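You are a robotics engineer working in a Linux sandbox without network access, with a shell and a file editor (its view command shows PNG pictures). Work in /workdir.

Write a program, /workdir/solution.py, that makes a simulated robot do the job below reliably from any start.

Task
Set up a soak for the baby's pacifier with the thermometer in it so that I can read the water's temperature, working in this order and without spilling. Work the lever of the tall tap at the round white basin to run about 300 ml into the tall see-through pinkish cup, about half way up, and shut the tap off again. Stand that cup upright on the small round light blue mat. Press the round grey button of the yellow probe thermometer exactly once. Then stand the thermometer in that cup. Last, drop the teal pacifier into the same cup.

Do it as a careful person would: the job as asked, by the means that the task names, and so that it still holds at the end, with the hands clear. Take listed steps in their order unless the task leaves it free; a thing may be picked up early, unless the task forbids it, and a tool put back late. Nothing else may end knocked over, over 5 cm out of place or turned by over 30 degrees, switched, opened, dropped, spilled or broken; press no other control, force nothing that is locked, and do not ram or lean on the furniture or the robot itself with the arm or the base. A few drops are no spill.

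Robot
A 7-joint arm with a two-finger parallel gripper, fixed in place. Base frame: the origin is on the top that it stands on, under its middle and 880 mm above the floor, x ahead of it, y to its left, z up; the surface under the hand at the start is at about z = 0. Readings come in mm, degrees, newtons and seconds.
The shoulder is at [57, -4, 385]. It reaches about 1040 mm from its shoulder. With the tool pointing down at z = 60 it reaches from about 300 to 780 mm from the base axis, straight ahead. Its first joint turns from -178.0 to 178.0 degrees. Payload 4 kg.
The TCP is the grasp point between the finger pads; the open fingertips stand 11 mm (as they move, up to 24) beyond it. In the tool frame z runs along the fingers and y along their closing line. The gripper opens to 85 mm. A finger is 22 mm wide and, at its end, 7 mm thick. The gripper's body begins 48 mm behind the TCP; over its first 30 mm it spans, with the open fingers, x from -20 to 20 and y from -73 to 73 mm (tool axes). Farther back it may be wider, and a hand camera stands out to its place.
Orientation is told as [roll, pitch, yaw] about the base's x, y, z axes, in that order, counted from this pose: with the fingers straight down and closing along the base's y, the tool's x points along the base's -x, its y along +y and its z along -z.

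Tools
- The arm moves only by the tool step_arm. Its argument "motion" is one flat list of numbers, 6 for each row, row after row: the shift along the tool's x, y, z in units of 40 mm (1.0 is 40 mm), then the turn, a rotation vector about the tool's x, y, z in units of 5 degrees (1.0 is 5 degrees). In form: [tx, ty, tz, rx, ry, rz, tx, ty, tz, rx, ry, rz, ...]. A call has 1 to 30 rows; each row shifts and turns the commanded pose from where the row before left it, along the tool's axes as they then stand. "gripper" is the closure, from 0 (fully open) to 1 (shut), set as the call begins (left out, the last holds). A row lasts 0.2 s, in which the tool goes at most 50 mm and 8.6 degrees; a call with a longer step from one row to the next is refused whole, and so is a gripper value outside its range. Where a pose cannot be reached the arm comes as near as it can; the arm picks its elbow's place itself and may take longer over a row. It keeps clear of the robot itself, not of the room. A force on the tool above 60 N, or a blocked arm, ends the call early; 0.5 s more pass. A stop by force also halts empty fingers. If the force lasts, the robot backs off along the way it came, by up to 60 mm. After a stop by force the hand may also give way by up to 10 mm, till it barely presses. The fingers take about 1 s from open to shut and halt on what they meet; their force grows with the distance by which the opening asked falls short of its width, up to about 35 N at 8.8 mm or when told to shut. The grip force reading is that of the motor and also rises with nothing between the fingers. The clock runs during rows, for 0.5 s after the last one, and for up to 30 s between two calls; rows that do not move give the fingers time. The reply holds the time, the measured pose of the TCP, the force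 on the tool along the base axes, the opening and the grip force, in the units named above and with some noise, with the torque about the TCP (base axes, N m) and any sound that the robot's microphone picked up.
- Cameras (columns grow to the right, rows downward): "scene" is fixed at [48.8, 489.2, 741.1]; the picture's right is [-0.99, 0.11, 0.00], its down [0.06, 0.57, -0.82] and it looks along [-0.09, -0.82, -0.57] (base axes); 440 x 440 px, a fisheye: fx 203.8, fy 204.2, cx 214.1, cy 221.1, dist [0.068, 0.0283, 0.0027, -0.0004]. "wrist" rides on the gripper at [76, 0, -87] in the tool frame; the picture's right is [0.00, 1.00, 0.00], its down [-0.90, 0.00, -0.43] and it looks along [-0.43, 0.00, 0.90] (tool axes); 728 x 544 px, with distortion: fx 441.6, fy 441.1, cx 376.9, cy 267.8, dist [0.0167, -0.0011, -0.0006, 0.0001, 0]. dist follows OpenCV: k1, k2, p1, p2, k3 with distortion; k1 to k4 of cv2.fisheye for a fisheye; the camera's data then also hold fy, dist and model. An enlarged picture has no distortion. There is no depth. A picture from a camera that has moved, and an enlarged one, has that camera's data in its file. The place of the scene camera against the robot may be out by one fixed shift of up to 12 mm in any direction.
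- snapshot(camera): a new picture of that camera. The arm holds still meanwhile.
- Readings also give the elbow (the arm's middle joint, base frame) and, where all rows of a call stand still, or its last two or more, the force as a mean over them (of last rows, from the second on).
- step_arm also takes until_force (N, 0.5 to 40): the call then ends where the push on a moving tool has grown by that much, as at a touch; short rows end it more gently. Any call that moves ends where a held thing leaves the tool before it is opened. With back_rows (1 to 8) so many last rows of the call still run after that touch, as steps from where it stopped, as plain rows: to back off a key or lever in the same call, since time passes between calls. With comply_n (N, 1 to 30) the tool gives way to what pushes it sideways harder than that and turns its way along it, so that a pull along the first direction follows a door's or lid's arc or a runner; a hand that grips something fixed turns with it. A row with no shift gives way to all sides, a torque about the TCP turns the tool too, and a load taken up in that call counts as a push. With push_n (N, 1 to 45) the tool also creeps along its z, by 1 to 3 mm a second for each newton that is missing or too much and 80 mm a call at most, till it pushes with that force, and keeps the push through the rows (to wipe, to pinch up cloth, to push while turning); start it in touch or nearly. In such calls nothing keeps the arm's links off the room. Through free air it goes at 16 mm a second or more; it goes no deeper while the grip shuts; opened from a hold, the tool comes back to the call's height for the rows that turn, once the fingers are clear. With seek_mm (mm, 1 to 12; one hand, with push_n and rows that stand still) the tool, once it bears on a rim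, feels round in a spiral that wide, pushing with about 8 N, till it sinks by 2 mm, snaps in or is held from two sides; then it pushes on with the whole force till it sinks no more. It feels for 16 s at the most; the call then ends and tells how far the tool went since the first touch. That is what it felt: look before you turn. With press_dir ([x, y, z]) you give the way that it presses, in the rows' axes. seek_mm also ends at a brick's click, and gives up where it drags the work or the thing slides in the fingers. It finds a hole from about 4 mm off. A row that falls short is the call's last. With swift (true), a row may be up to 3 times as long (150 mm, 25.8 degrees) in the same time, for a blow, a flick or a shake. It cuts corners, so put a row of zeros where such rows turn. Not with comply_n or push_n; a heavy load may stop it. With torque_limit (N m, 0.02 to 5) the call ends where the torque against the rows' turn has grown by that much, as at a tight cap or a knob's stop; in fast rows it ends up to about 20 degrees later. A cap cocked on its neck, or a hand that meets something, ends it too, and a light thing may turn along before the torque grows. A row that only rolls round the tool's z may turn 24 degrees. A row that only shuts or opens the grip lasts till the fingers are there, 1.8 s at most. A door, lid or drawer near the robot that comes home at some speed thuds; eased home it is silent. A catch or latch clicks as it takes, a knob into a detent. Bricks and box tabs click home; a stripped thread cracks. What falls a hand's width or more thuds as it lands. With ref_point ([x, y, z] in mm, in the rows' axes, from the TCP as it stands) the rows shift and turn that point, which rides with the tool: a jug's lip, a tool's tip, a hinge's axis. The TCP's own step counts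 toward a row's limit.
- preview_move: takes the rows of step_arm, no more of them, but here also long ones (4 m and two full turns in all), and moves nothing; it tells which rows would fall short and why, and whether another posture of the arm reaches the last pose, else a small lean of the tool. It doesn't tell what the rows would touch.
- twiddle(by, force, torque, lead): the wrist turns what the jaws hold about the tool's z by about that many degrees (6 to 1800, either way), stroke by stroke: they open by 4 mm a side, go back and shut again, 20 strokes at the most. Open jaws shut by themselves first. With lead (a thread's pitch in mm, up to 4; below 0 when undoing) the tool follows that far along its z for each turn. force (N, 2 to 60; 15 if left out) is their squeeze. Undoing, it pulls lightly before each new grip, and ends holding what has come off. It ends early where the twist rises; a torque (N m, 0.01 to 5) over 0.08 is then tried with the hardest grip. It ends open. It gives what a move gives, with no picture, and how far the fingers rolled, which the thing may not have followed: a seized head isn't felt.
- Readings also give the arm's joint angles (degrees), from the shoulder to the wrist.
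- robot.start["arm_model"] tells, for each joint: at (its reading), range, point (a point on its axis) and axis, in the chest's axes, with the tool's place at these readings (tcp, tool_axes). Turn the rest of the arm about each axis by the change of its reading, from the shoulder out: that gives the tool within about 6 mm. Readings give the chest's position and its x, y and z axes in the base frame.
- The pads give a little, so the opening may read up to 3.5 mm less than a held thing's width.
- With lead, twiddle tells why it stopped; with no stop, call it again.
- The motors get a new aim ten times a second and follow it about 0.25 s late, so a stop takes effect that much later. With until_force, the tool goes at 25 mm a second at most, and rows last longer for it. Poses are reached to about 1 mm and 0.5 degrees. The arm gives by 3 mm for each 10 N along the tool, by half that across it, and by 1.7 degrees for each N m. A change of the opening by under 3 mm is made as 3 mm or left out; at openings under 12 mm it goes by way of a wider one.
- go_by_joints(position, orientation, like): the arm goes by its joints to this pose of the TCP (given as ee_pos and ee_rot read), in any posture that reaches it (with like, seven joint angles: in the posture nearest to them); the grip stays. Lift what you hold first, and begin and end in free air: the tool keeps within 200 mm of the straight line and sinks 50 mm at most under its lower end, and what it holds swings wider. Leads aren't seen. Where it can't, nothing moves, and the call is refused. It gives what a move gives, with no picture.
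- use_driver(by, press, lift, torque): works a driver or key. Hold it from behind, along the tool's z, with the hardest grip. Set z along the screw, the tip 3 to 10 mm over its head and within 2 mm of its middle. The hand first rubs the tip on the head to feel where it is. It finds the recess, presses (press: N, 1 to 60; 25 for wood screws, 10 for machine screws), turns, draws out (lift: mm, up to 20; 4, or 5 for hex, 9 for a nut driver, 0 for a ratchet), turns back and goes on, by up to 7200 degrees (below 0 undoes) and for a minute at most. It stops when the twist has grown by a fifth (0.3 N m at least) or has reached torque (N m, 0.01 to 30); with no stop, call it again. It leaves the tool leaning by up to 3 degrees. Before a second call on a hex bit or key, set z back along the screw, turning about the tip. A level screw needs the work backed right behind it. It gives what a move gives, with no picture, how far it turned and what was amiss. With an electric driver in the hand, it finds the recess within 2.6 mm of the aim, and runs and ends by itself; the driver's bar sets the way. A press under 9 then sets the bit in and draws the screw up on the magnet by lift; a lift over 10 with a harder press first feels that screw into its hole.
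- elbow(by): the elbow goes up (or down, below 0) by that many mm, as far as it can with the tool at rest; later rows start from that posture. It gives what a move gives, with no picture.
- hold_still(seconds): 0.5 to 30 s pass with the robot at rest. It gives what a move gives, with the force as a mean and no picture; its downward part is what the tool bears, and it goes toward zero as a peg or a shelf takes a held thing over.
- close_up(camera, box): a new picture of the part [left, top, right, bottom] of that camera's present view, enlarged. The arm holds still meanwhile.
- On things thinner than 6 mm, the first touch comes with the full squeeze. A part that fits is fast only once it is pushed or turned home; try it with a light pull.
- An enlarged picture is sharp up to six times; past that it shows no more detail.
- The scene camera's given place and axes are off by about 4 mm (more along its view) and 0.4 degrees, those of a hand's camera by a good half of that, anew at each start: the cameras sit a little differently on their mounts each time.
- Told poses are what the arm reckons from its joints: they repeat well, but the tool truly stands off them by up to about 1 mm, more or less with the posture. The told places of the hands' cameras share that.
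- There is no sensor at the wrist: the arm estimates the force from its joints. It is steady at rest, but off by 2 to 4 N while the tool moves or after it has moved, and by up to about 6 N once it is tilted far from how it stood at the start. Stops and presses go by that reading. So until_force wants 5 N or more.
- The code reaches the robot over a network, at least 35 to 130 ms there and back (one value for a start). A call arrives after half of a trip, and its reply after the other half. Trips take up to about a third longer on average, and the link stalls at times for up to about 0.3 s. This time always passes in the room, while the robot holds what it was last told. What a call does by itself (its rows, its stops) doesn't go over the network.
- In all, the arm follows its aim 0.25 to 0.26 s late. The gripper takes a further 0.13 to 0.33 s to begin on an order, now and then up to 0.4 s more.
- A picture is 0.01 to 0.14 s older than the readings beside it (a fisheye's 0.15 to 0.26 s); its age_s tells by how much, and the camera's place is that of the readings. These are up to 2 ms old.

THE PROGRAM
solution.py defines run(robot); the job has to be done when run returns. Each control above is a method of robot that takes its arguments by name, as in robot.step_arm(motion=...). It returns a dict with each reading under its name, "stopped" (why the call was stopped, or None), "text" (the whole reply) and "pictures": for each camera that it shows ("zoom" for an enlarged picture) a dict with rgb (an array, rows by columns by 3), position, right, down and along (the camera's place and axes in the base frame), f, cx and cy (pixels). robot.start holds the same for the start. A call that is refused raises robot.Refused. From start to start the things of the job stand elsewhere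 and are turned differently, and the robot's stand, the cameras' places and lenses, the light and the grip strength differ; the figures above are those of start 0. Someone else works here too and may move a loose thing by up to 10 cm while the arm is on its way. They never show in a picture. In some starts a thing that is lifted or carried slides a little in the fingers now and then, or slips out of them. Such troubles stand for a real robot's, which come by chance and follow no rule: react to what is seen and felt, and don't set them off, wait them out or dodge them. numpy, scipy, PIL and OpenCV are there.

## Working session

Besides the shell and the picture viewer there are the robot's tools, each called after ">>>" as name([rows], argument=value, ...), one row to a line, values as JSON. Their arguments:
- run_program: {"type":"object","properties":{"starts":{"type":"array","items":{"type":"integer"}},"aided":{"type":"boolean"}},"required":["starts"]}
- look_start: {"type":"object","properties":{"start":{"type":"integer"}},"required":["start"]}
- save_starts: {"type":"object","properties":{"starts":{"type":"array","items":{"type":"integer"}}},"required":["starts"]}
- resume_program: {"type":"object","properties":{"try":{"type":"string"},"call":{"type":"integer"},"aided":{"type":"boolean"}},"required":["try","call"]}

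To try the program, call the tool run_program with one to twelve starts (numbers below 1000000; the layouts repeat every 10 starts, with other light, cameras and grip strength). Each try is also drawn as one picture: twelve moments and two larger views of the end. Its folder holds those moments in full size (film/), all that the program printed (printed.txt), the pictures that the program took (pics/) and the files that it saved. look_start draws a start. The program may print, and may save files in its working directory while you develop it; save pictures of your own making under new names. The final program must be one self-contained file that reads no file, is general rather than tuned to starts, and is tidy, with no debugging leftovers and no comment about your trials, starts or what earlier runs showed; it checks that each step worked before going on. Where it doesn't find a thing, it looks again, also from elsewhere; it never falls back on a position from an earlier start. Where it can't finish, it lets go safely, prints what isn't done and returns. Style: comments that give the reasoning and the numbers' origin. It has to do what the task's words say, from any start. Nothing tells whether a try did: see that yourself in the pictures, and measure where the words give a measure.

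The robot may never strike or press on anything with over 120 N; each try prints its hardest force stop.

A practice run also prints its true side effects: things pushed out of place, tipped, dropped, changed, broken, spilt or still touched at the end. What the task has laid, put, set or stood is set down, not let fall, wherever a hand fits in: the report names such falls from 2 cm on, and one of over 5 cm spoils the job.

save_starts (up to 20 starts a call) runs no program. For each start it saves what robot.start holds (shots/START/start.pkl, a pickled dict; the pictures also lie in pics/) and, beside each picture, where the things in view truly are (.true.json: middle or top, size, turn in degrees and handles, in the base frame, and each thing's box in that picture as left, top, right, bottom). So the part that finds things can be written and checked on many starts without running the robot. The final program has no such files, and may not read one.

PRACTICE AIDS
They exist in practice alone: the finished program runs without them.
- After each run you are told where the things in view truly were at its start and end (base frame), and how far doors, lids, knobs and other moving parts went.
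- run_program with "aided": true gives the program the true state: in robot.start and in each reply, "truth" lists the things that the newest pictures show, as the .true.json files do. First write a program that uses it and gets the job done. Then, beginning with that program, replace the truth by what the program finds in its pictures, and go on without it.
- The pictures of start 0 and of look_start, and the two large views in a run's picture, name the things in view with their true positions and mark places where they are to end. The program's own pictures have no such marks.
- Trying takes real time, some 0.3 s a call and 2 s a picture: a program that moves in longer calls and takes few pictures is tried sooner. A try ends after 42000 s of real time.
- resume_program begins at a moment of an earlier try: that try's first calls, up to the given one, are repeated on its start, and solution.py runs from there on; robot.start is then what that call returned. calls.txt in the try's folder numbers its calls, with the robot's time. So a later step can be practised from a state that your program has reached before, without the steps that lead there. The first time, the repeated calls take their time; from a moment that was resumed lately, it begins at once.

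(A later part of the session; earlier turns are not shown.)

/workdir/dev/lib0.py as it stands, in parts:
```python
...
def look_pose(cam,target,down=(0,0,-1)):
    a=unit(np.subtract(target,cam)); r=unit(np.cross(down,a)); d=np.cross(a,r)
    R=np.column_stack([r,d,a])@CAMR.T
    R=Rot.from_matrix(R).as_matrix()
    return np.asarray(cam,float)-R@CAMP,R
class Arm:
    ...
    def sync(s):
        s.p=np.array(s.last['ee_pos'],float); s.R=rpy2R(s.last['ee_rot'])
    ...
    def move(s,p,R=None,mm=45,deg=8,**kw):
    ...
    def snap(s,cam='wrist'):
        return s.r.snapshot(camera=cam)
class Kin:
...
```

>>> run_program(starts=[0], aided=true)

```text
start 0: the program ran to its end; ended at 23 s after 14 calls; force stops 0; side effects: none; picture: runs/004_start0/film.png
truly, at the start (base frame, mm): measuring cup middle [739.0, 50.0, 68.0], turned -91.0 degrees; drip mat middle [627.0, -34.0, 2.0], turned -73.0 degrees; probe thermometer start button middle [333.0, -18.0, 16.0], slid to -0.0 (shut 0.0, open 2.0); probe thermometer middle [274.0, -62.0, 7.0], turned -143.0 degrees; pacifier middle [681.0, -234.0, 17.0], turned 180.0 degrees
truly, at the end (base frame, mm): measuring cup middle [739.0, 50.0, 68.0], turned -91.0 degrees; drip mat middle [627.0, -34.0, 2.0], turned -73.0 degrees; probe thermometer middle [274.0, -62.0, 7.0], turned -143.0 degrees; battery cover middle [615.0, -418.0, 162.0], turned to -0.0 degrees (shut 0.0, open 120.0); automatic soap dispenser middle [615.0, -369.0, 85.0], turned 180.0 degrees; jewelry dish middle [480.0, -225.0, 7.0], turned 180.0 degrees; silver brooch middle [440.0, -250.0, 11.0], turned 180.0 degrees; ultrasonic cleaner lid middle [400.0, -414.0, 106.0], turned to -0.0 degrees (shut 0.0, open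 105.0); dental retainer middle [343.0, -228.0, 5.0], turned -160.0 degrees; ultrasonic cleaner middle [400.0, -400.0, 50.0], turned 180.0 degrees; counter tap middle [866.0, -480.0, 152.0], turned to 0.0 degrees (shut 0.0, open 45.0); battery charger middle [545.0, -515.0, 21.0], turned 180.0 degrees
truly, parts that move: probe thermometer start button slides from 0 (shut) to 2 (open) mm: -0 at the start, -0 to -0 on the way, -0 at the end; counter tap turns from 0 (shut) to 45 (open) degrees: 0 at the start, 0 to 0 on the way, 0 at the end; ultrasonic cleaner lid turns from 0 (shut) to 105 (open) degrees: -0 at the start, -0 to -0 on the way, -0 at the end; battery cover turns from 0 (shut) to 120 (open) degrees: -0 at the start, -0 to -0 on the way, -0 at the end
time_s: 7.7
ee_pos: [499.9, 0.2, 449.9]
ee_rot: [-0.1, 0.0, -179.9]
ft_force: [0.5, 1.1, 0.4]
ft_torque: [-0.18, -0.16, 0.0]
width: 85.2
grasp_force: 0.0
joint angles: [-0.6, 17.5, -0.5, 77.3, 0.1, 85.2, 0.1]
elbow: [186.9, -6.8, 785.9]
chest position: [0.0, 0.2, 384.9]
chest axes: [[1.0, 0.0, 0.0], [0.0, 1.0, 0.0], [0.0, 0.0, 1.0]]
move [ 605. -142.  452.] [  0.  73. 137.] err 0.4 [16.6, 18.4, 7.9, 122.2, 108.7, 51.7, -142.1] [0.2, 0.1, 2.1] 11.4
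move [ 668. -292.  354.] [  0.  75. 139.] err 0.9 [-15.4, 37.7, -2.3, 116.0, 144.5, 52.6, -163.2] [-1.2, -0.2, 2.5] 13.2
move [ 747. -121.  363.] [ -0.  82. 110.] err 1.0 [12.1, 59.3, -7.8, 70.3, 92.0, 86.3, -129.0] [0.4, -1.7, 0.8] 15.2
move [ 727. -207.  445.] [  0.  46. 137.] err 0.9 [-30.0, 35.4, -42.0, 76.8, 69.2, 55.4, -74.3] [-0.4, 0.3, 1.2] 17.4
move [ 679. -364.  266.] [  0.  77. 150.] err 1.5 [-65.4, 71.1, -55.7, 111.3, 175.2, 64.2, -126.1] [0.1, -0.8, 3.1] 20.6
move [ 624. -160.  276.] [-180.   89.  -43.] err 1.7 [-16.6, 69.7, -32.9, 122.8, 143.5, 117.1, -160.6] [0.6, -1.7, 0.6] 22.5
```

```bash
cd /workdir/dev; cat > mont.py <<'E'
import sys,glob,cv2,numpy as np
out=sys.argv[1];cols=int(sys.argv[2]);fs=sys.argv[3:]
ims=[]
for f in fs:
    im=cv2.imread(f); h,w=im.shape[:2]; s=min(728/w,544/h); im=cv2.resize(im,None,fx=s,fy=s,interpolation=cv2.INTER_AREA if s<1 else cv2.INTER_CUBIC)
    c=np.zeros((544,728,3),np.uint8); c[:im.shape[0],:im.shape[1]]=im[:544,:728]
    cv2.putText(c,'/'.join(f.split('/')[-3::2]),(5,20),0,.6,(0,0,255),2); ims.append(c)
while len(ims)%cols: ims.append(ims[0]*0)
cv2.imwrite(out,np.vstack([np.hstack(ims[i:i+cols]) for i in range(0,len(ims),cols)]))
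E
ls ../runs/004_start0/pics; python3 mont.py /tmp/m.png 3 $(ls ../runs/004_start0/pics/*wrist.png | tail -6)
```

```text
000_scene.json
000_scene.png
000_wrist.json
000_wrist.png
003_wrist.json
003_wrist.png
005_wrist.json
005_wrist.png
008_wrist.json
008_wrist.png
010_wrist.json
010_wrist.png
012_wrist.json
012_wrist.png
015_wrist.json
015_wrist.png
017_wrist.json
017_wrist.png
```

View /tmp/m.png

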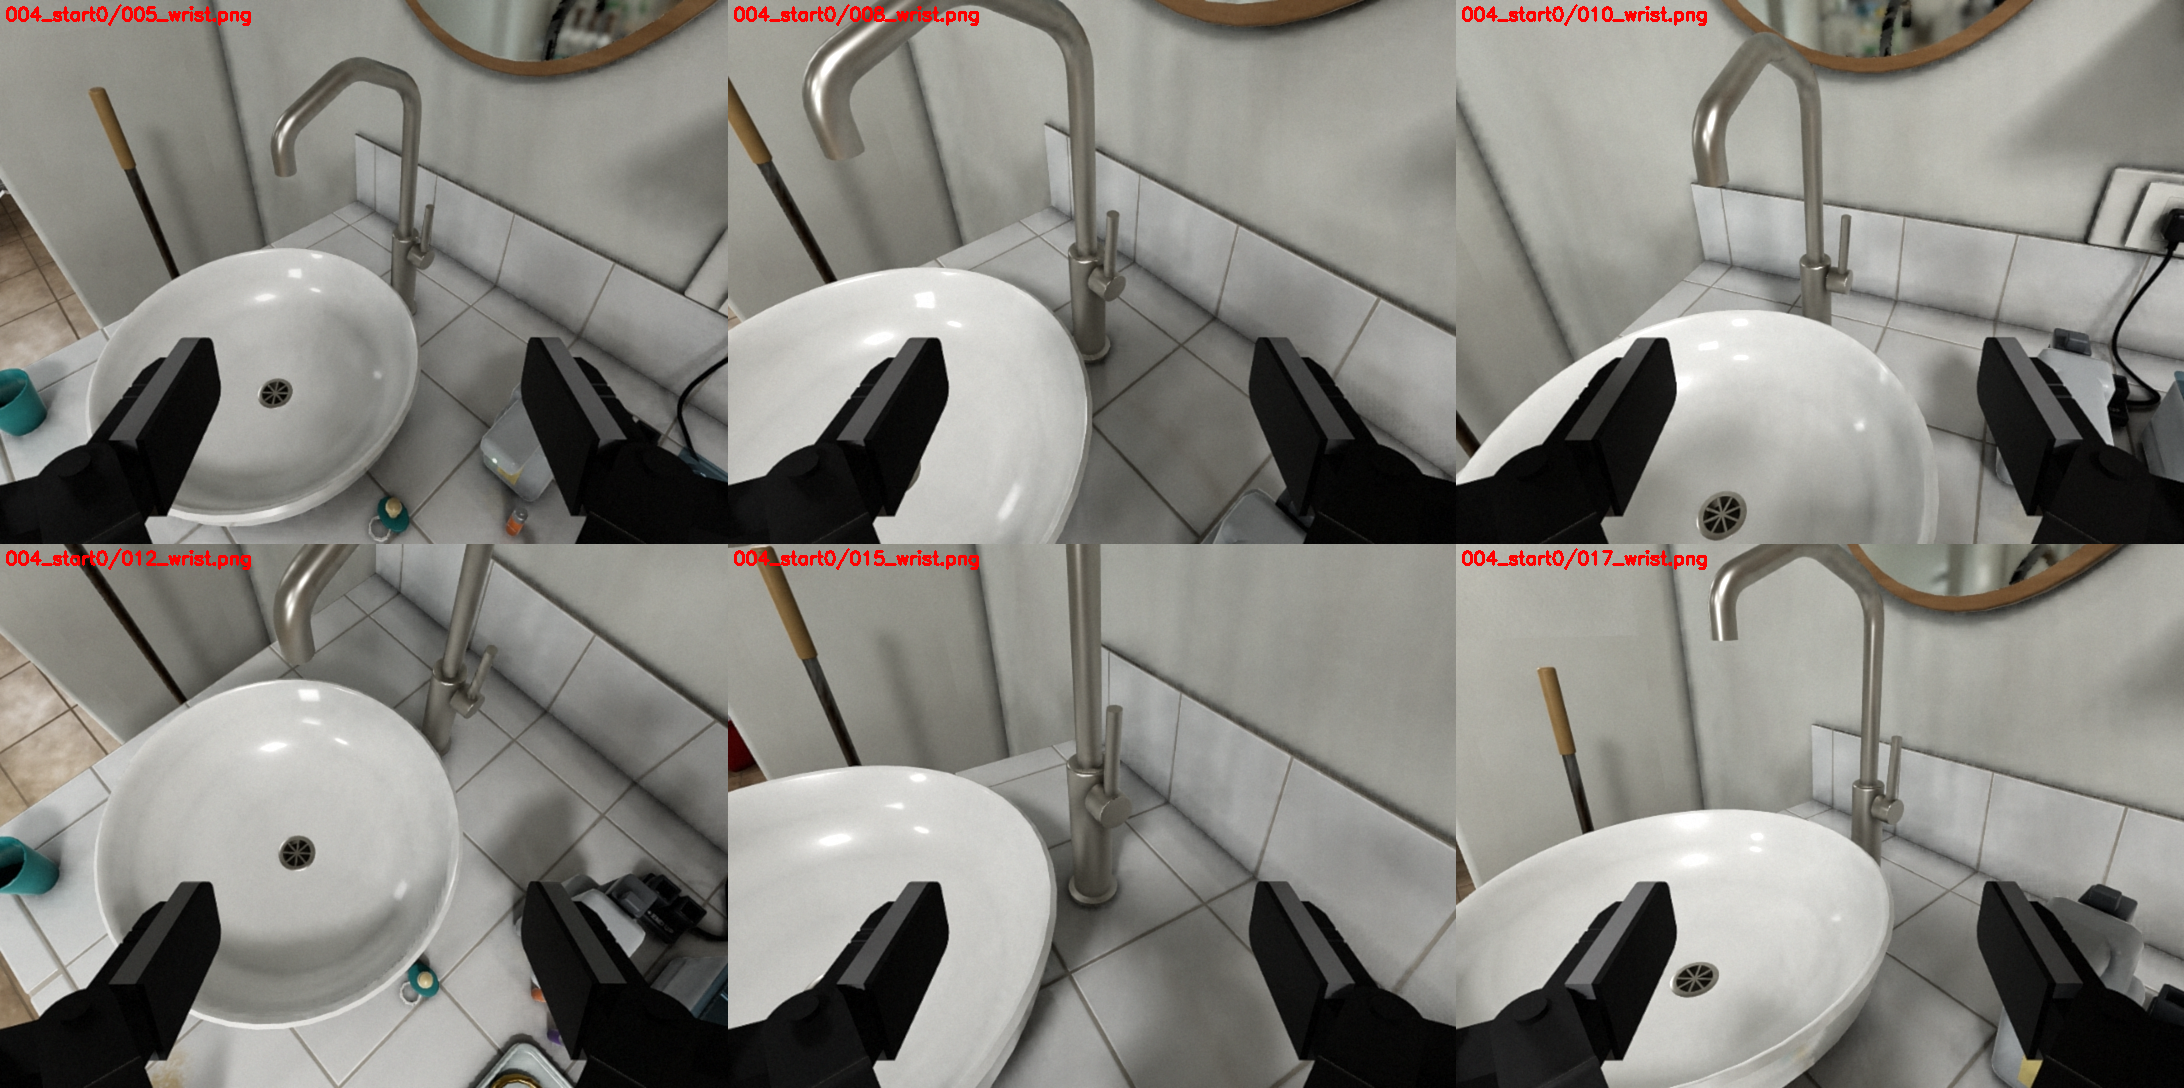

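```bash
cd /workdir/dev; cat >> lib0.py <<'E'
class Cam:
    def __init__(s,d):
        s.rgb=d.get('rgb'); s.p=np.array(d['position'],float)
        s.R=np.column_stack([d['right'],d['down'],d['along']]); s.R=Rot.from_matrix(s.R).as_matrix()
        s.K=np.array([[d['f'],0,d['cx']],[0,d.get('fy',d['f']),d['cy']],[0,0,1.]]); s.D=np.array(d.get('dist',[0,0,0,0,0]),float)
    def rays(s,uv):
        n=cv2.undistortPoints(np.asarray(uv,float).reshape(-1,1,2),s.K,s.D).reshape(-1,2)
        d=np.c_[n,np.ones(len(n))]@s.R.T
        return d/np.linalg.norm(d,axis=1,keepdims=True)
    def proj(s,P):
        c=(np.asarray(P,float).reshape(-1,3)-s.p)@s.R
        return cv2.projectPoints(c,np.zeros(3),np.zeros(3),s.K,s.D)[0].reshape(-1,2)
    def plane(s,uv,z):
        d=s.rays(uv); return s.p+d*((z-s.p[2])/d[:,2])[:,None]
def load(f):
    d=json.load(open(f[:-4]+'.json')); d['rgb']=cv2.imread(f)[...,::-1].copy(); return Cam(d)
def tri(obs):
    A=np.zeros((3,3));b=np.zeros(3)
    for c,uv in obs:
        d=c.rays([uv])[0];M=np.eye(3)-np.outer(d,d);A+=M;b+=M@c.p
    P=np.linalg.solve(A,b)
    return P,[float(np.round(np.linalg.norm(c.proj(P)[0]-uv),1)) for c,uv in obs]
E
python3 - <<'E'
exec(open('/workdir/dev/lib0.py').read())
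np.set_printoptions(precision=1,suppress=True)
C={n:load(f'/workdir/runs/004_start0/pics/{n:03d}_wrist.png') for n in (5,8,10,12,15,17)}
off={5:(0,0),8:(728,0),10:(1456,0),12:(0,544),15:(728,544),17:(1456,544)}
def T(name,o): print(name,*tri([(C[k],np.subtract(v,off[k])) for k,v in o.items()]))
T('drain',{5:(275,392),10:(1721,515),12:(296,853),17:(1694,979)})
T('spout',{5:(285,174),8:(845,154),10:(1713,183),12:(299,657),17:(1724,638)})
T('levertop',{5:(429,206),8:(1113,213),10:(1846,216),12:(493,648),15:(1114,708),17:(1897,738)})
T('hubface',{5:(426,259),8:(1114,288),12:(471,708),15:(1117,811),17:(1894,811)})
T('foot',{8:(1094,350),15:(1093,888),12:(434,742)})
T('top',{5:(358,68),10:(1769,45)})
E
cat > e1.py <<'E'
def run(robot):
    print(robot.snapshot(camera='wrist')['truth'])
    print(robot.start.get('truth'))
E
cat lib0.py e1.py > ../solution.py
```

```text
drain [ 901.8 -227.8   12.1] [0.8, 0.6, 0.9, 1.0]
spout [ 898.6 -296.   329.6] [0.8, 3.1, 2.4, 2.5, 1.3]
levertop [ 863.  -479.7  224. ] [1.1, 0.6, 0.9, 1.4, 1.1, 1.2]
hubface [ 859.4 -478.5  134.1] [1.0, 0.8, 3.5, 2.7, 1.0]
foot [ 899.9 -480.2   -3.6] [3.1, 2.3, 1.1]
top [ 899.3 -393.4  406.6] [0.2, 0.3]
```

>>> resume_program(try="runs/004_start0", call=12, aided=true)

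```text
start 0: the program ran to its end; ended at 21 s after 1 calls; force stops 0; side effects: none; picture: runs/005_start0/film.png
truly, at the start (base frame, mm): measuring cup middle [739.0, 50.0, 68.0], turned -91.0 degrees; drip mat middle [627.0, -34.0, 2.0], turned -73.0 degrees; probe thermometer start button middle [333.0, -18.0, 16.0], slid to -0.0 (shut 0.0, open 2.0); probe thermometer middle [274.0, -62.0, 7.0], turned -143.0 degrees; pacifier middle [681.0, -234.0, 17.0], turned 180.0 degrees
truly, at the end (base frame, mm): measuring cup middle [739.0, 50.0, 68.0], turned -91.0 degrees; drip mat middle [627.0, -34.0, 2.0], turned -73.0 degrees; probe thermometer middle [274.0, -62.0, 7.0], turned -143.0 degrees; pacifier middle [681.0, -234.0, 17.0], turned 180.0 degrees; automatic soap dispenser middle [615.0, -369.0, 85.0], turned 180.0 degrees; counter tap middle [866.0, -480.0, 152.0], turned to 0.0 degrees (shut 0.0, open 45.0); battery charger middle [545.0, -515.0, 21.0], turned 180.0 degrees; ultrasonic cleaner lid middle [400.0, -414.0, 106.0], turned to -0.0 degrees (shut 0.0, open 105.0); gold bangle middle [520.0, -225.0, 9.0], turned 180.0 degrees; jewelry dish middle [480.0, -225.0, 7.0], turned 180.0 degrees; ultrasonic cleaner middle [400.0, -400.0, 50.0], turned 180.0 degrees; silver brooch middle [440.0, -250.0, 11.0], turned 180.0 degrees; toothpaste tube middle [457.0, -514.0, 558.0], turned -171.0 degrees; toothpaste tube middle [456.0, -589.0, 558.0], turned 169.0 degrees; dental retainer middle [343.0, -228.0, 5.0], turned -160.0 degrees
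truly, parts that move: probe thermometer start button slides from 0 (shut) to 2 (open) mm: -0 at the start, -0 to -0 on the way, -0 at the end; counter tap turns from 0 (shut) to 45 (open) degrees: 0 at the start, 0 to 0 on the way, 0 at the end; ultrasonic cleaner lid turns from 0 (shut) to 105 (open) degrees: -0 at the start, -0 to -0 on the way, -0 at the end
0, 35.0, 144.0], 'yaw': 169.0, 'tilt': 0, 'foot_top_z': [487.0, 630.0]}, {'name': 'dental retainer', 'centre': [343.0, -228.0, 5.0], 'size': [60.0, 42.0, 10.0], 'yaw': -160.0, 'tilt': 0, 'foot_top_z': [0.0, 10.0]}]
[{'name': 'measuring cup', 'centre': [739.0, 50.0, 68.0], 'size': [100.0, 95.0, 135.0], 'yaw': -91.0, 'tilt': 0, 'foot_top_z': [0.0, 135.0]}, {'name': 'drip mat', 'centre': [627.0, -34.0, 2.0], 'size': [92.0, 92.0, 4.0], 'yaw': -73.0, 'tilt': 0, 'foot_top_z': [0.0, 4.0]}, {'name': 'probe thermometer', 'centre': [274.0, -62.0, 7.0], 'size': [170.0, 28.0, 14.0], 'yaw': -143.0, 'tilt': 0, 'foot_top_z': [0.0, 14.0]}, {'name': 'pacifier', 'centre': [681.0, -234.0, 17.0], 'size': [42.0, 51.0, 36.0], 'yaw': 180.0, 'tilt': 0, 'foot_top_z': [-1.0, 35.0]}, {'name': 'automatic soap dispenser', 'centre': [615.0, -369.0, 85.0], 'size': [75.0, 138.0, 170.0], 'yaw': 180.0, 'tilt': 0, 'foot_top_z': [0.0, 170.0]}, {'name': 'counter tap', 'centre': [866.0, -480.0, 152.0], 'handles': [[860.0, -480.0, 205.0]], 'moves': 'turns', 'axis': [-1.0, 0.0, 0.0], 'pivot': [870.0, -480.0, 135.0], 'now': 0.0, 'shut_open': [0.0, 45.0]}, {'name': 'battery charger', 'centre': [545.0, -515.0, 21.0], 'size': [70.0, 55.0, 41.0], 'yaw': 180.0, 'tilt': 0, 'foot_top_z': [0.0, 41.0]}, {'name': 'ultrasonic cleaner lid', 'centre': [400.0, -414.0, 106.0], 'handles': [[400.0, -340.0, 106.0]], 'moves': 'turns', 'axis': [1.0, 0.0, 0.0], 'pivot': [400.0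, -483.0, 102.0], 'now': -0.0, 'shut_open': [0.0, 105.0]}, {'name': 'gold bangle', 'centre': [520.0, -225.0, 9.0], 'size': [73.0, 73.0, 9.0], 'yaw': 180.0, 'tilt': 0, 'foot_top_z': [4.0, 13.0]}, {'name': 'jewelry dish', 'centre': [480.0, -225.0, 7.0], 'size': [170.0, 120.0, 14.0], 'yaw': 180.0, 'tilt': 0, 'foot_top_z': [0.0, 14.0]}, {'name': 'ultrasonic cleaner', 'centre': [400.0, -400.0, 50.0], 'size': [200.0, 164.0, 100.0], 'yaw': 180.0, 'tilt': 0, 'foot_top_z': [0.0, 101.0]}, {'name': 'silver brooch', 'centre': [440.0, -250.0, 11.0], 'size': [47.0, 36.0, 14.0], 'yaw': 180.0, 'tilt': 0, 'foot_top_z': [4.0, 18.0]}, {'name': 'toothpaste tube', 'centre': [457.0, -514.0, 558.0], 'size': [51.0, 35.0, 144.0], 'yaw': -171.0, 'tilt': 0, 'foot_top_z': [487.0, 630.0]}, {'name': 'toothpaste tube', 'centre': [456.0, -589.0, 558.0], 'size': [51.0, 35.0, 144.0], 'yaw': 169.0, 'tilt': 0, 'foot_top_z': [487.0, 630.0]}, {'name': 'dental retainer', 'centre': [343.0, -228.0, 5.0], 'size': [60.0, 42.0, 10.0], 'yaw': -160.0, 'tilt': 0, 'foot_top_z': [0.0, 10.0]}]
```

```bash
cd /workdir/dev; cat > e1.py <<'E'
def zoom(a,P,half):
    c=Cam(a.snap()['pictures']['wrist']); u,v=c.proj(P)[0]
    h=half*441/np.linalg.norm(c.p-P)
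    a.r.close_up(camera='wrist',box=[int(max(0,u-h*1.33)),int(max(0,v-h)),int(min(727,u+h*1.33)),int(min(543,v+h))])
def run(robot):
    a=Arm(robot); k=Kin(robot.start)
    np.set_printoptions(precision=1,suppress=True)
    for cam,tg,half,dn in [((480,50,300),(739,50,68),90,(0,0,-1)),((720,50,400),(739,50,68),90,(-1,0,0)),((600,-200,260),(681,-234,17),40,(-1,0,-1)),((640,-100,260),(681,-234,17),40,(-1,0,-1)),((400,-40,280),(290,-50,7),90,(-1,0,0)),((370,60,250),(290,-50,7),90,(-1,0,0))]:
        p,R=look_pose(cam,tg,dn)
        r=a.move(p,R)
        zoom(a,np.array(tg,float),half)
E
cat lib0.py e1.py > ../solution.py
```

```text
(no output)
```

>>> resume_program(try="runs/004_start0", call=1, aided=true)

```text
start 0: the program ran to its end; ended at 24 s after 18 calls; force stops 0; side effects: none; picture: runs/006_start0/film.png
truly, at the start (base frame, mm): measuring cup middle [739.0, 50.0, 68.0], turned -91.0 degrees; drip mat middle [627.0, -34.0, 2.0], turned -73.0 degrees; probe thermometer start button middle [333.0, -18.0, 16.0], slid to -0.0 (shut 0.0, open 2.0); probe thermometer middle [274.0, -62.0, 7.0], turned -143.0 degrees; pacifier middle [681.0, -234.0, 17.0], turned 180.0 degrees
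truly, at the end (base frame, mm): measuring cup middle [739.0, 50.0, 68.0], turned -91.0 degrees; drip mat middle [627.0, -34.0, 2.0], turned -73.0 degrees; probe thermometer start button middle [333.0, -18.0, 16.0], slid to -0.0 (shut 0.0, open 2.0); probe thermometer middle [274.0, -62.0, 7.0], turned -143.0 degrees; pacifier middle [681.0, -234.0, 17.0], turned 180.0 degrees; dental retainer middle [343.0, -228.0, 5.0], turned -160.0 degrees; tweezers leg middle [111.0, -177.0, 4.0], turned to -0.0 degrees (shut 0.0, open 6.0); tweezers middle [110.0, -183.0, 4.0], turned -172.0 degrees; silver brooch middle [440.0, -250.0, 11.0], turned 180.0 degrees; jewelry dish middle [480.0, -225.0, 7.0], turned 180.0 degrees; electric toothbrush start button middle [210.0, -299.0, 100.0], slid to -0.0 (shut 0.0, open 2.0); retainer tablet middle [300.0, -285.0, 5.0], turned -90.0 degrees; nail care drawer middle [320.0, -78.0, -177.0], slid to 0.0 (shut 0.0, open 380.0); electric toothbrush middle [210.0, -315.0, 83.0], turned 180.0 degrees; used toothbrush middle [99.0, -230.0, 9.0], turned -177.0 degrees; ultrasonic cleaner start button middle [340.0, -332.0, 53.0], slid to -0.0 (shut 0.0, open 3.0)
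truly, parts that move: probe thermometer start button slides from 0 (shut) to 2 (open) mm: -0 at the start, -0 to -0 on the way, -0 at the end; ultrasonic cleaner lid turns from 0 (shut) to 105 (open) degrees: -0 at the start, -0 to -0 on the way, -0 at the end; counter tap turns from 0 (shut) to 45 (open) degrees: 0 at the start, 0 to 0 on the way, 0 at the end; nail care drawer slides from 0 (shut) to 380 (open) mm: 0 at the start, 0 to 0 on the way, 0 at the end; tweezers leg turns from 0 (shut) to 6 (open) degrees: -0 at the start, -0 to -0 on the way, -0 at the end; electric toothbrush start button slides from 0 (shut) to 2 (open) mm: -0 at the start, -0 to -0 on the way, -0 at the end; ultrasonic cleaner start button slides from 0 (shut) to 3 (open) mm: -0 at the start, -0 to -0 on the way, -0 at the end
move [542.  50. 203.] [  0.  74. 180.] err 75.7 [8.9, 22.4, 0.5, 144.9, -10.6, -39.2, 2.9] [0.2, 0.0, 2.5] 11.8
move [695.  50. 287.] [  0.  29. 180.] err 0.7 [13.6, 33.4, 12.3, 91.5, -8.8, 27.5, 1.6] [-0.6, 0.2, 2.1] 14.0
move [ 606. -213.  145.] [  8.  44. 180.] err 2.6 [-35.9, 48.5, -12.0, 120.9, 10.2, -32.5, 17.3] [-0.5, 0.7, 2.1] 16.2
move [ 628. -144.  154.] [ 31.  41. 176.] err 0.9 [28.4, 55.1, 36.4, 114.9, -45.7, -17.2, 18.7] [-0.1, 0.1, 0.0] 18.3
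move [330. -43. 188.] [   2.    4. -180.] err 0.5 [18.8, 19.0, 32.6, 140.2, -24.5, 21.2, 34.9] [2.5, -0.6, -0.7] 20.9
move [308.  20. 161.] [  25.    8. -176.] err 1.3 [65.8, 34.4, 41.3, 143.6, 15.3, 13.9, -42.2] [0.2, -0.8, 0.6] 23.9
```

```bash
cd /workdir/dev; python3 mont.py /tmp/m.png 3 $(ls ../runs/006_start0/pics/*zoom.png | tail -6); ls ../runs/006_start0/pics/*.png
```

```text
../runs/006_start0/pics/004_wrist.png
../runs/006_start0/pics/005_zoom.png
../runs/006_start0/pics/008_wrist.png
../runs/006_start0/pics/009_zoom.png
../runs/006_start0/pics/011_wrist.png
../runs/006_start0/pics/012_zoom.png
../runs/006_start0/pics/014_wrist.png
../runs/006_start0/pics/015_zoom.png
../runs/006_start0/pics/018_wrist.png
../runs/006_start0/pics/019_zoom.png
../runs/006_start0/pics/021_wrist.png
../runs/006_start0/pics/022_zoom.png
```

View /tmp/m.png

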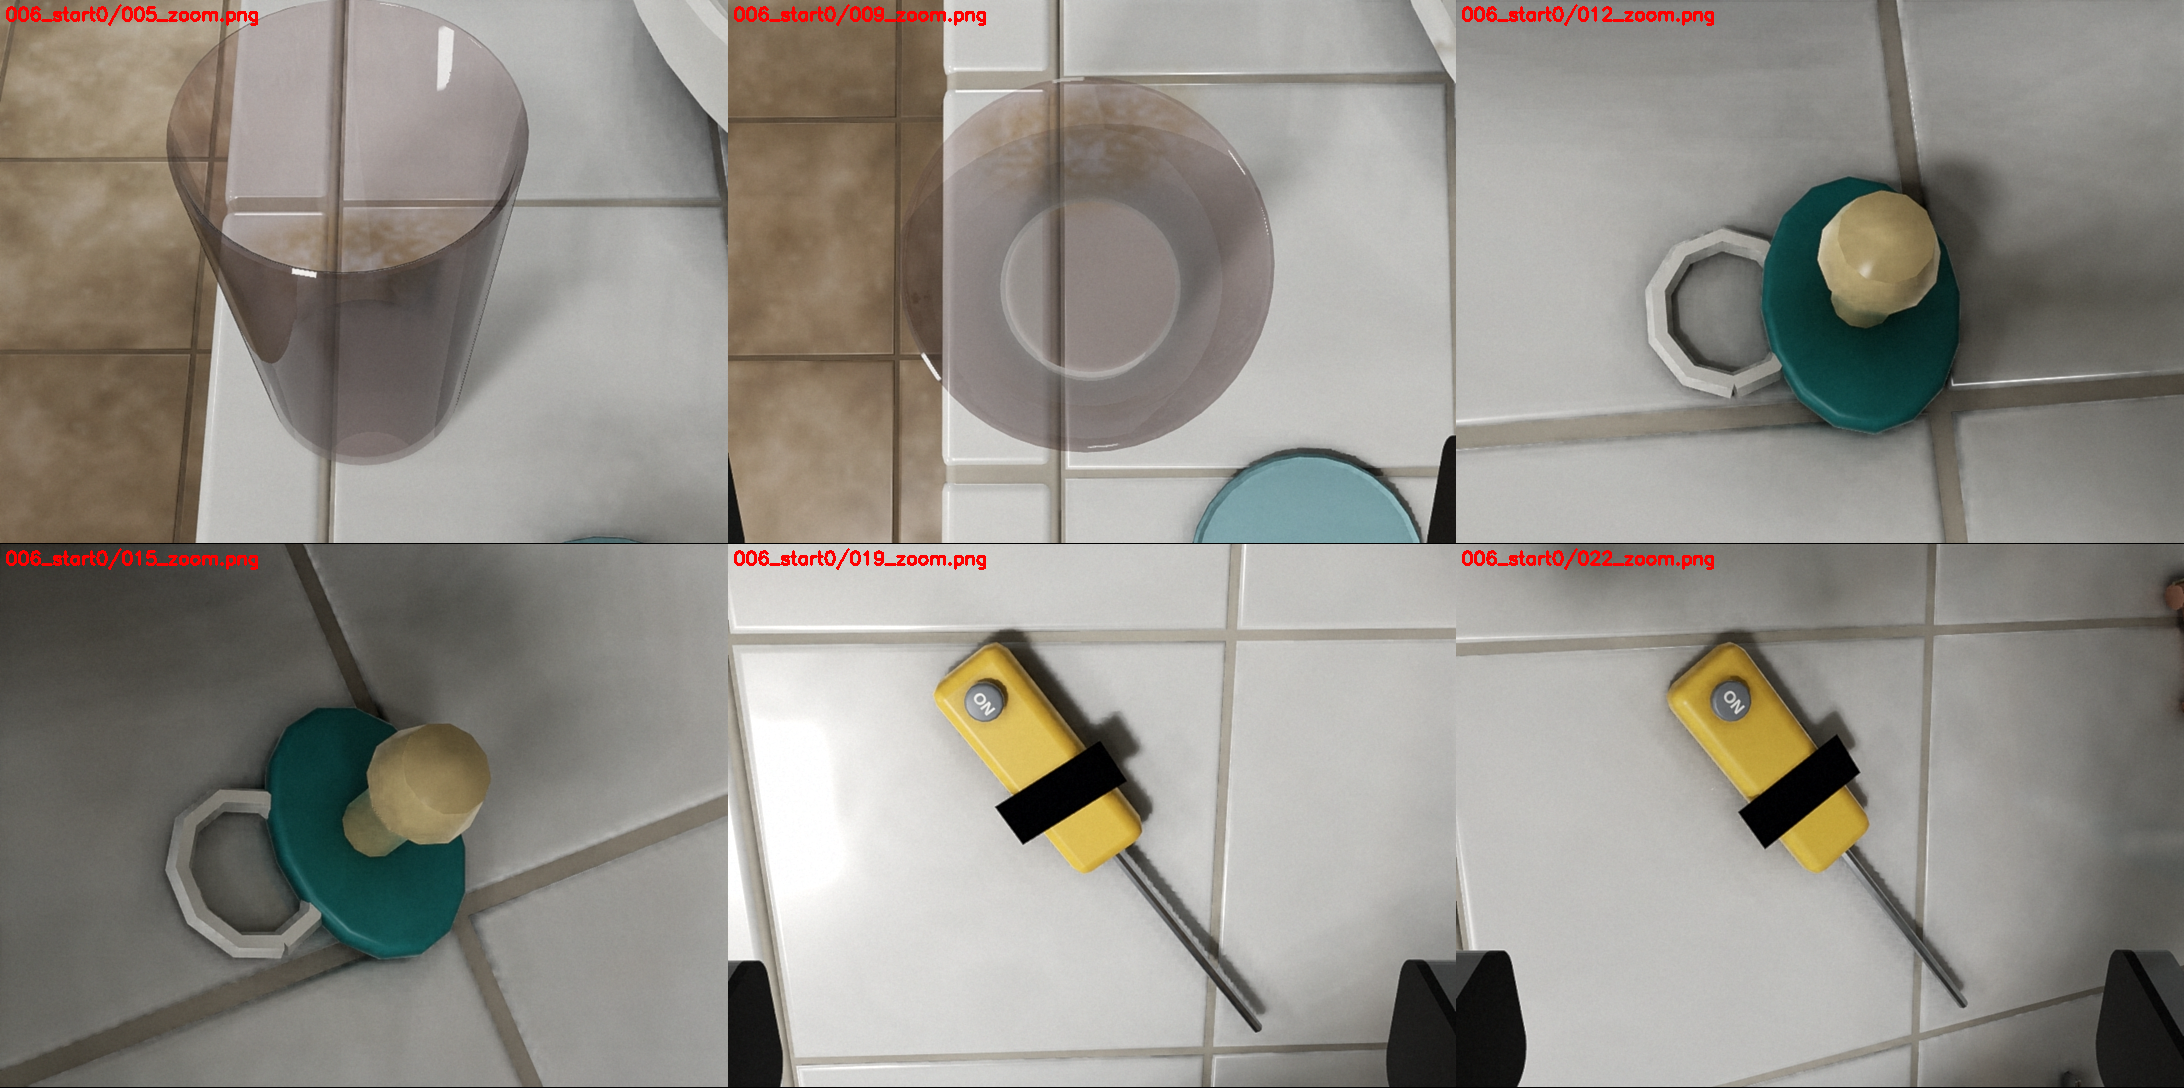

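```bash
cd /workdir/dev; python3 - <<'E'
exec(open('/workdir/dev/lib0.py').read())
np.set_printoptions(precision=1,suppress=True)
L=lambda n:load(f'/workdir/runs/006_start0/pics/{n:03d}_zoom.png')
def circ(P):
    A=np.c_[2*P[:,:2],np.ones(len(P))];s=np.linalg.lstsq(A,(P[:,:2]**2).sum(1),rcond=None)[0];return s[:2],np.sqrt(s[2]+s[:2]@s[:2])
c=L(9);o=np.array([728,0])
print('rim',circ(c.plane(np.array([(1085,76),(1274,260),(1100,452),(903,265),(1230,142)])-o,135)))
print('base',circ(c.plane(np.array([(1090,197),(1182,287),(1090,380),(1000,288)])-o,3)))
c=L(5)
print('rim',circ(c.plane([(167,140),(528,130),(340,273),(450,247),(230,240),(440,15)],135)))
print('base',circ(c.plane([(365,464),(300,445),(440,430),(400,458)],0)))
a,b=L(12),L(15);oa=np.array([1456,0]);ob=np.array([0,544])
for n,p,q in [('nip',(1882,243),(433,778)),('stem',(1861,303),(372,828)),('ringgap',(1733,392),(285,950))]:
    print(n,tri([(a,p-oa),(b,q-ob)]))
for z in (4,8,12):
  print(z,a.plane(np.array([(1850,177),(1875,433),(1762,295),(1960,310),(1645,305)])-oa,z),b.plane(np.array([(335,707),(395,958),(268,830),(464,860),(166,865)])-ob,z))
a,b=L(19),L(22);oa=np.array([728,544]);ob=np.array([1456,544])
for n,p,q in [('btn',(984,703),(1730,700)),('tip',(1259,1029),(1964,1005)),('root',(1120,852),(1848,851)),('d1',(996,807),(1740,813)),('d2',(1023,844),(1765,849)),('d3',(1126,781),(1860,772)),('d4',(1102,741),(1837,735))]:
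    print(n,tri([(a,p-oa),(b,q-ob)]))
print(a.plane(np.array([(932,688),(1002,638),(1145,835),(1082,876)])-oa,10))
E
```

```text
rim (array([737.9,  51.9]), np.float64(49.578631073723734))
base (array([737.1,  52.2]), np.float64(36.13846590207958))
rim (array([739.8,  52. ]), np.float64(49.468965282142314))
base (array([739.1,  52.7]), np.float64(36.11029405623079))
nip (array([ 681.8, -241.5,   26.4]), [0.1, 0.1])
stem (array([ 681.1, -241.5,    3.1]), [3.7, 3.7])
ringgap (array([ 668.3, -220.4,    1.9]), [2.4, 2.4])
4 [[ 701.3 -241.7    4. ]
 [ 659.5 -241.     4. ]
 [ 682.5 -225.9    4. ]
 [ 678.  -256.5    4. ]
 [ 682.1 -207.8    4. ]] [[ 701.5 -243.8    4. ]
 [ 661.4 -236.     4. ]
 [ 686.3 -224.8    4. ]
 [ 671.8 -254.1    4. ]
 [ 686.3 -207.3    4. ]]
8 [[ 699.7 -241.     8. ]
 [ 658.5 -240.3    8. ]
 [ 681.2 -225.5    8. ]
 [ 676.8 -255.6    8. ]
 [ 680.8 -207.7    8. ]] [[ 700.5 -241.6    8. ]
 [ 661.1 -233.9    8. ]
 [ 685.6 -222.8    8. ]
 [ 671.4 -251.7    8. ]
 [ 685.5 -205.7    8. ]]
12 [[ 698.1 -240.3   12. ]
 [ 657.6 -239.7   12. ]
 [ 679.9 -225.1   12. ]
 [ 675.5 -254.7   12. ]
 [ 679.5 -207.6   12. ]] [[ 699.6 -239.4   12. ]
 [ 660.8 -231.8   12. ]
 [ 684.9 -220.9   12. ]
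 [ 670.9 -249.3   12. ]
 [ 684.8 -204.    12. ]]
btn (array([331.2, -16.8,  15. ]), [1.6, 1.7])
tip (array([ 204. , -111.9,    5. ]), [0.8, 0.7])
root (array([276.6, -59.4,   7. ]), [1.2, 1.1])
d1 (array([296.5, -19.1,  13.9]), [0.2, 0.2])
d2 (array([283.4, -27.2,  13.3]), [0.5, 0.5])
d3 (array([304.9, -60.5,  13.6]), [1.0, 1.0])
d4 (array([317.5, -52.9,  11.9]), [0.5, 0.5])
[[334.2  -0.8  10. ]
 [349.4 -22.8  10. ]
 [284.4 -67.3  10. ]
 [269.8 -46.5  10. ]]
```

```bash
cd /workdir/dev; cat > t2.py <<'E'
exec(open('/workdir/dev/lib0.py').read())
ang={2:-45,3:45,5:45,7:45}
ims=[]
for i in range(10):
    a=np.radians(ang.get(i,0))
    X,Y=np.meshgrid(np.arange(100,1200,2.5),np.arange(250,-700,-2.5))
    P=np.c_[(X*np.cos(a)-Y*np.sin(a)).ravel(),(X*np.sin(a)+Y*np.cos(a)).ravel(),np.zeros(X.size)]
    out=np.zeros(X.shape+(3,),np.uint8)
    for j in (i+10,i):
        c=Cam(pickle.load(open(f'/workdir/shots/{j}/start.pkl','rb'))['pictures']['wrist'])
        uv=c.proj(P).astype(np.float32).reshape(X.shape+(2,))
        im=cv2.remap(c.rgb,uv[...,0],uv[...,1],cv2.INTER_LINEAR)
        m=im.max(2)>45; out[m]=im[m]
    out=out[...,::-1].copy()
    for p in [(480,-225),(900,-228),(615,-369),(0+200,0)]: cv2.drawMarker(out,(int((p[0]-100)/2.5),int((250-p[1])/2.5)),(0,0,255),0,10)
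    cv2.putText(out,str(i),(5,20),0,.7,(0,255,0),2)
    ims.append(out)
ims+= [ims[0]*0]*2
cv2.imwrite('/tmp/m.png',np.vstack([np.hstack(ims[i:i+4]) for i in (0,4,8)]))
E
python3 t2.py
```

```text
(no output)
```

View /tmp/m.png

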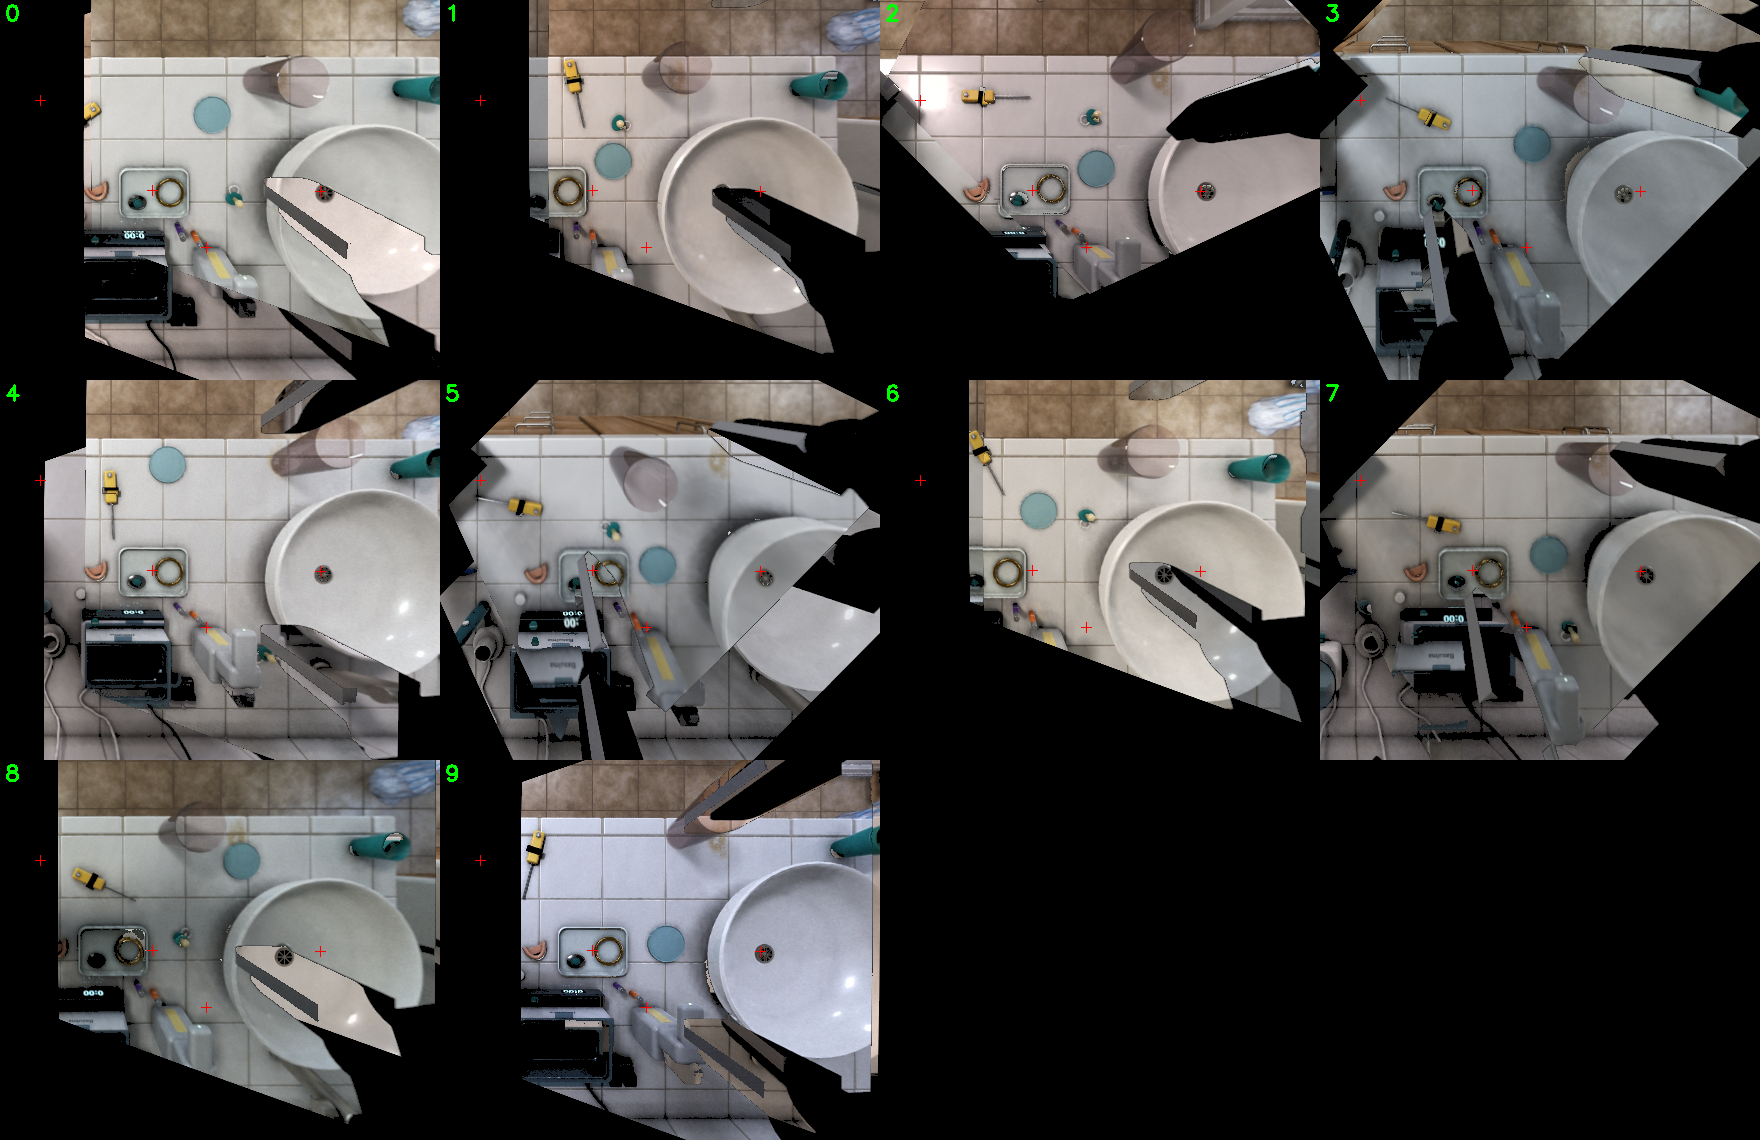

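```bash
cd /workdir/dev; cat > t3.py <<'E'
exec(open('/workdir/dev/lib0.py').read())
from scipy.optimize import least_squares
np.set_printoptions(precision=1,suppress=True)
C={n:load(f'/workdir/runs/004_start0/pics/{n:03d}_wrist.png') for n in (5,8,10,12,15,17)}
off={5:(0,0),8:(728,0),10:(1456,0),12:(0,544),15:(728,544),17:(1456,544)}
o={5:[(290,249),(418,355),(89,395),(380,275),(160,291)],8:[(925,267),(1087,410),(1030,298),(760,303)],10:[(1750,310),(1880,366),(1540,405)],12:[(285,680),(95,870),(459,825),(400,716),(160,731)],15:[(865,766),(1000,806),(735,781)],17:[(1755,810),(1890,900),(1460,910),(1600,834)]}
def res(x):
    return np.concatenate([np.linalg.norm(C[k].plane(np.array(v)-off[k],x[2])[:,:2]-x[:2],axis=1)-x[3] for k,v in o.items()])
s=least_squares(res,[900,-230,120,190]);print(s.x,s.fun)
# side view of tap: rectify on plane x=900
ims=[]
for k in (17,5):
    Y,Z=np.meshgrid(np.arange(-200,-560,-.6),np.arange(450,-20,-.6))
    uv=C[k].proj(np.c_[np.full(Y.size,900),Y.ravel(),Z.ravel()]).astype(np.float32).reshape(Y.shape+(2,))
    im=cv2.remap(C[k].rgb,uv[...,0],uv[...,1],cv2.INTER_CUBIC)[...,::-1].copy()
    for z in range(0,451,50): cv2.line(im,(0,int((450-z)/.6)),(10,int((450-z)/.6)),(0,0,255));cv2.putText(im,str(z),(12,int((450-z)/.6)+4),0,.4,(0,0,255))
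    for y in range(-250,-551,-50): cv2.line(im,(int((-200-y)/.6),0),(int((-200-y)/.6),10),(0,0,255));cv2.putText(im,str(y),(int((-200-y)/.6)-15,22),0,.4,(0,0,255))
    ims.append(im)
cv2.imwrite('/tmp/m.png',np.hstack(ims))
E
python3 t3.py
```

```text
[ 898.8 -227.8  117.   188. ] [ -0.4   1.    2.3   5.1  -1.2   2.3   1.6  -0.4  16.    1.2  -5.9 -14.5
   1.2   3.3   0.7   0.7   1.3  -1.1  -7.2  14.9   0.3   1.7  -8.  -14.9]
```

View /tmp/m.png

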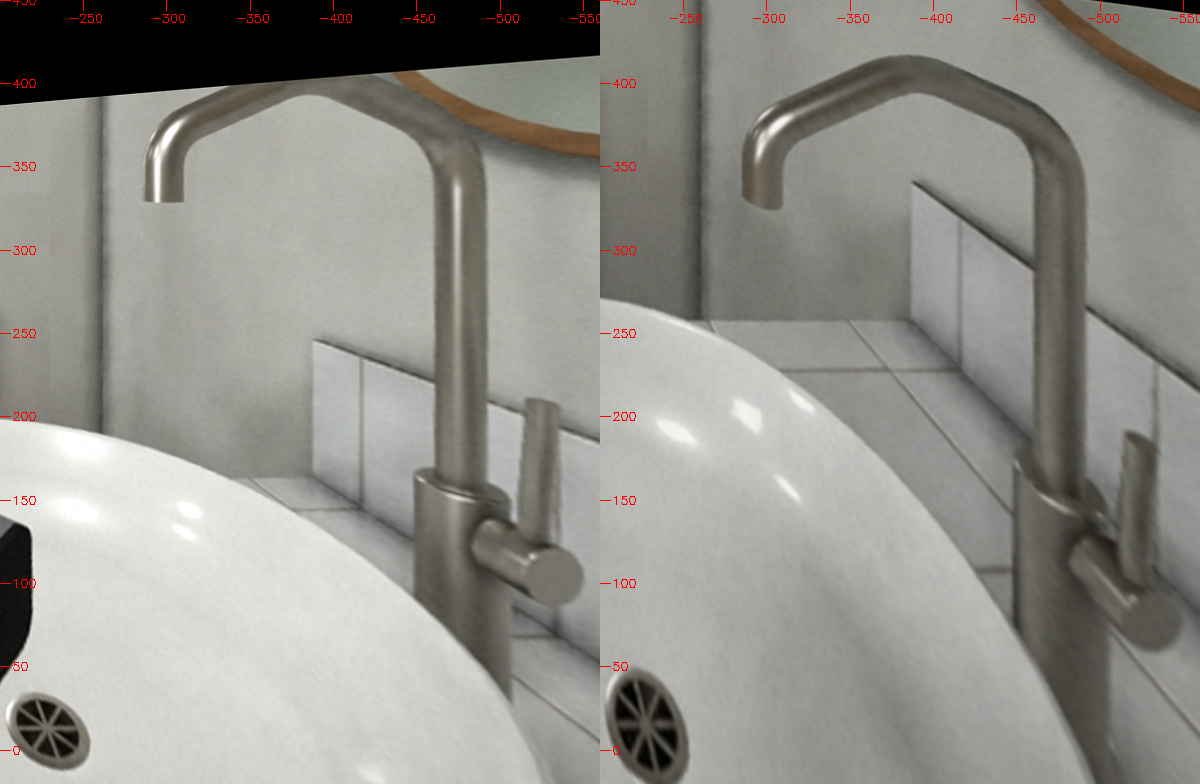

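```bash
cd /workdir/dev; cat >> lib0.py <<'E'
def toolR(az,tilt,lean=0.,roll=0.):
    a,t=np.radians([az,tilt])
    z=np.array([np.sin(t)*np.cos(a),np.sin(t)*np.sin(a),-np.cos(t)]);x=np.array([np.cos(t)*np.cos(a),np.cos(t)*np.sin(a),np.sin(t)])
    R=np.column_stack([x,np.cross(z,x),z])
    return Rot.from_rotvec(np.array([np.cos(a),np.sin(a),0])*lean,degrees=True).as_matrix()@R@Rot.from_rotvec([0,0,roll],degrees=True).as_matrix()
def hv(az): return np.array([np.cos(np.radians(az)),np.sin(np.radians(az)),0.])
UP=np.array([0,0,1.])
def grip(a,w,n=3):
    a.last=a.r.step_arm(motion=[0.]*6*n,gripper=float(np.clip(1-w/85,0,1))); a.sync()
    print('grip',w,'->',a.last['width'],a.last['grasp_force'],a.last['ft_force'],a.last['ft_torque'],a.last['time_s'])
def tr(a,*names):
    r=a.snap()
    for t in r.get('truth',[]):
        if any(n in t['name'] for n in names): print('   TRUE',{k:v for k,v in t.items() if k not in('box','size','moves','shut_open','axis')})
    return r
np.set_printoptions(precision=1,suppress=True)
E
cat > e1.py <<'E'
def cup_pose(c,az,tilt=38,side=1):
    return np.array(c,float)+side*44.5*hv(az+90)+[0,0,127],toolR(az,tilt,-side*5.7)
def run(robot):
    a=Arm(robot)
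    p,R=cup_pose((739,50,0),0)
    a.move(p+[0,0,80],R,gripper=0.55)
    print(a.last['width'])
    a.move(p,R,mm=15,until_force=8)
    tr(a,'cup')
    grip(a,0,6); tr(a,'cup')
    a.move(p+[0,0,30],R,mm=8); tr(a,'cup'); grip(a,0)
    a.move(p+[0,0,150],R,mm=25); tr(a,'cup')
    p,R=cup_pose((810,-215,150),-15)
    a.move(p,R,mm=30); tr(a,'cup')
    p,R=cup_pose((900,-275,60),-15)
    a.move(p,R,mm=20,until_force=8); tr(a,'cup')
    a.move(p-[0,0,60],R,mm=3,until_force=6); tr(a,'cup')
    grip(a,36,5); tr(a,'cup')
    a.move(a.p+[-10,0,70],R,mm=15); tr(a,'cup')
E
cat lib0.py e1.py > ../solution.py
```

```text
(no output)
```

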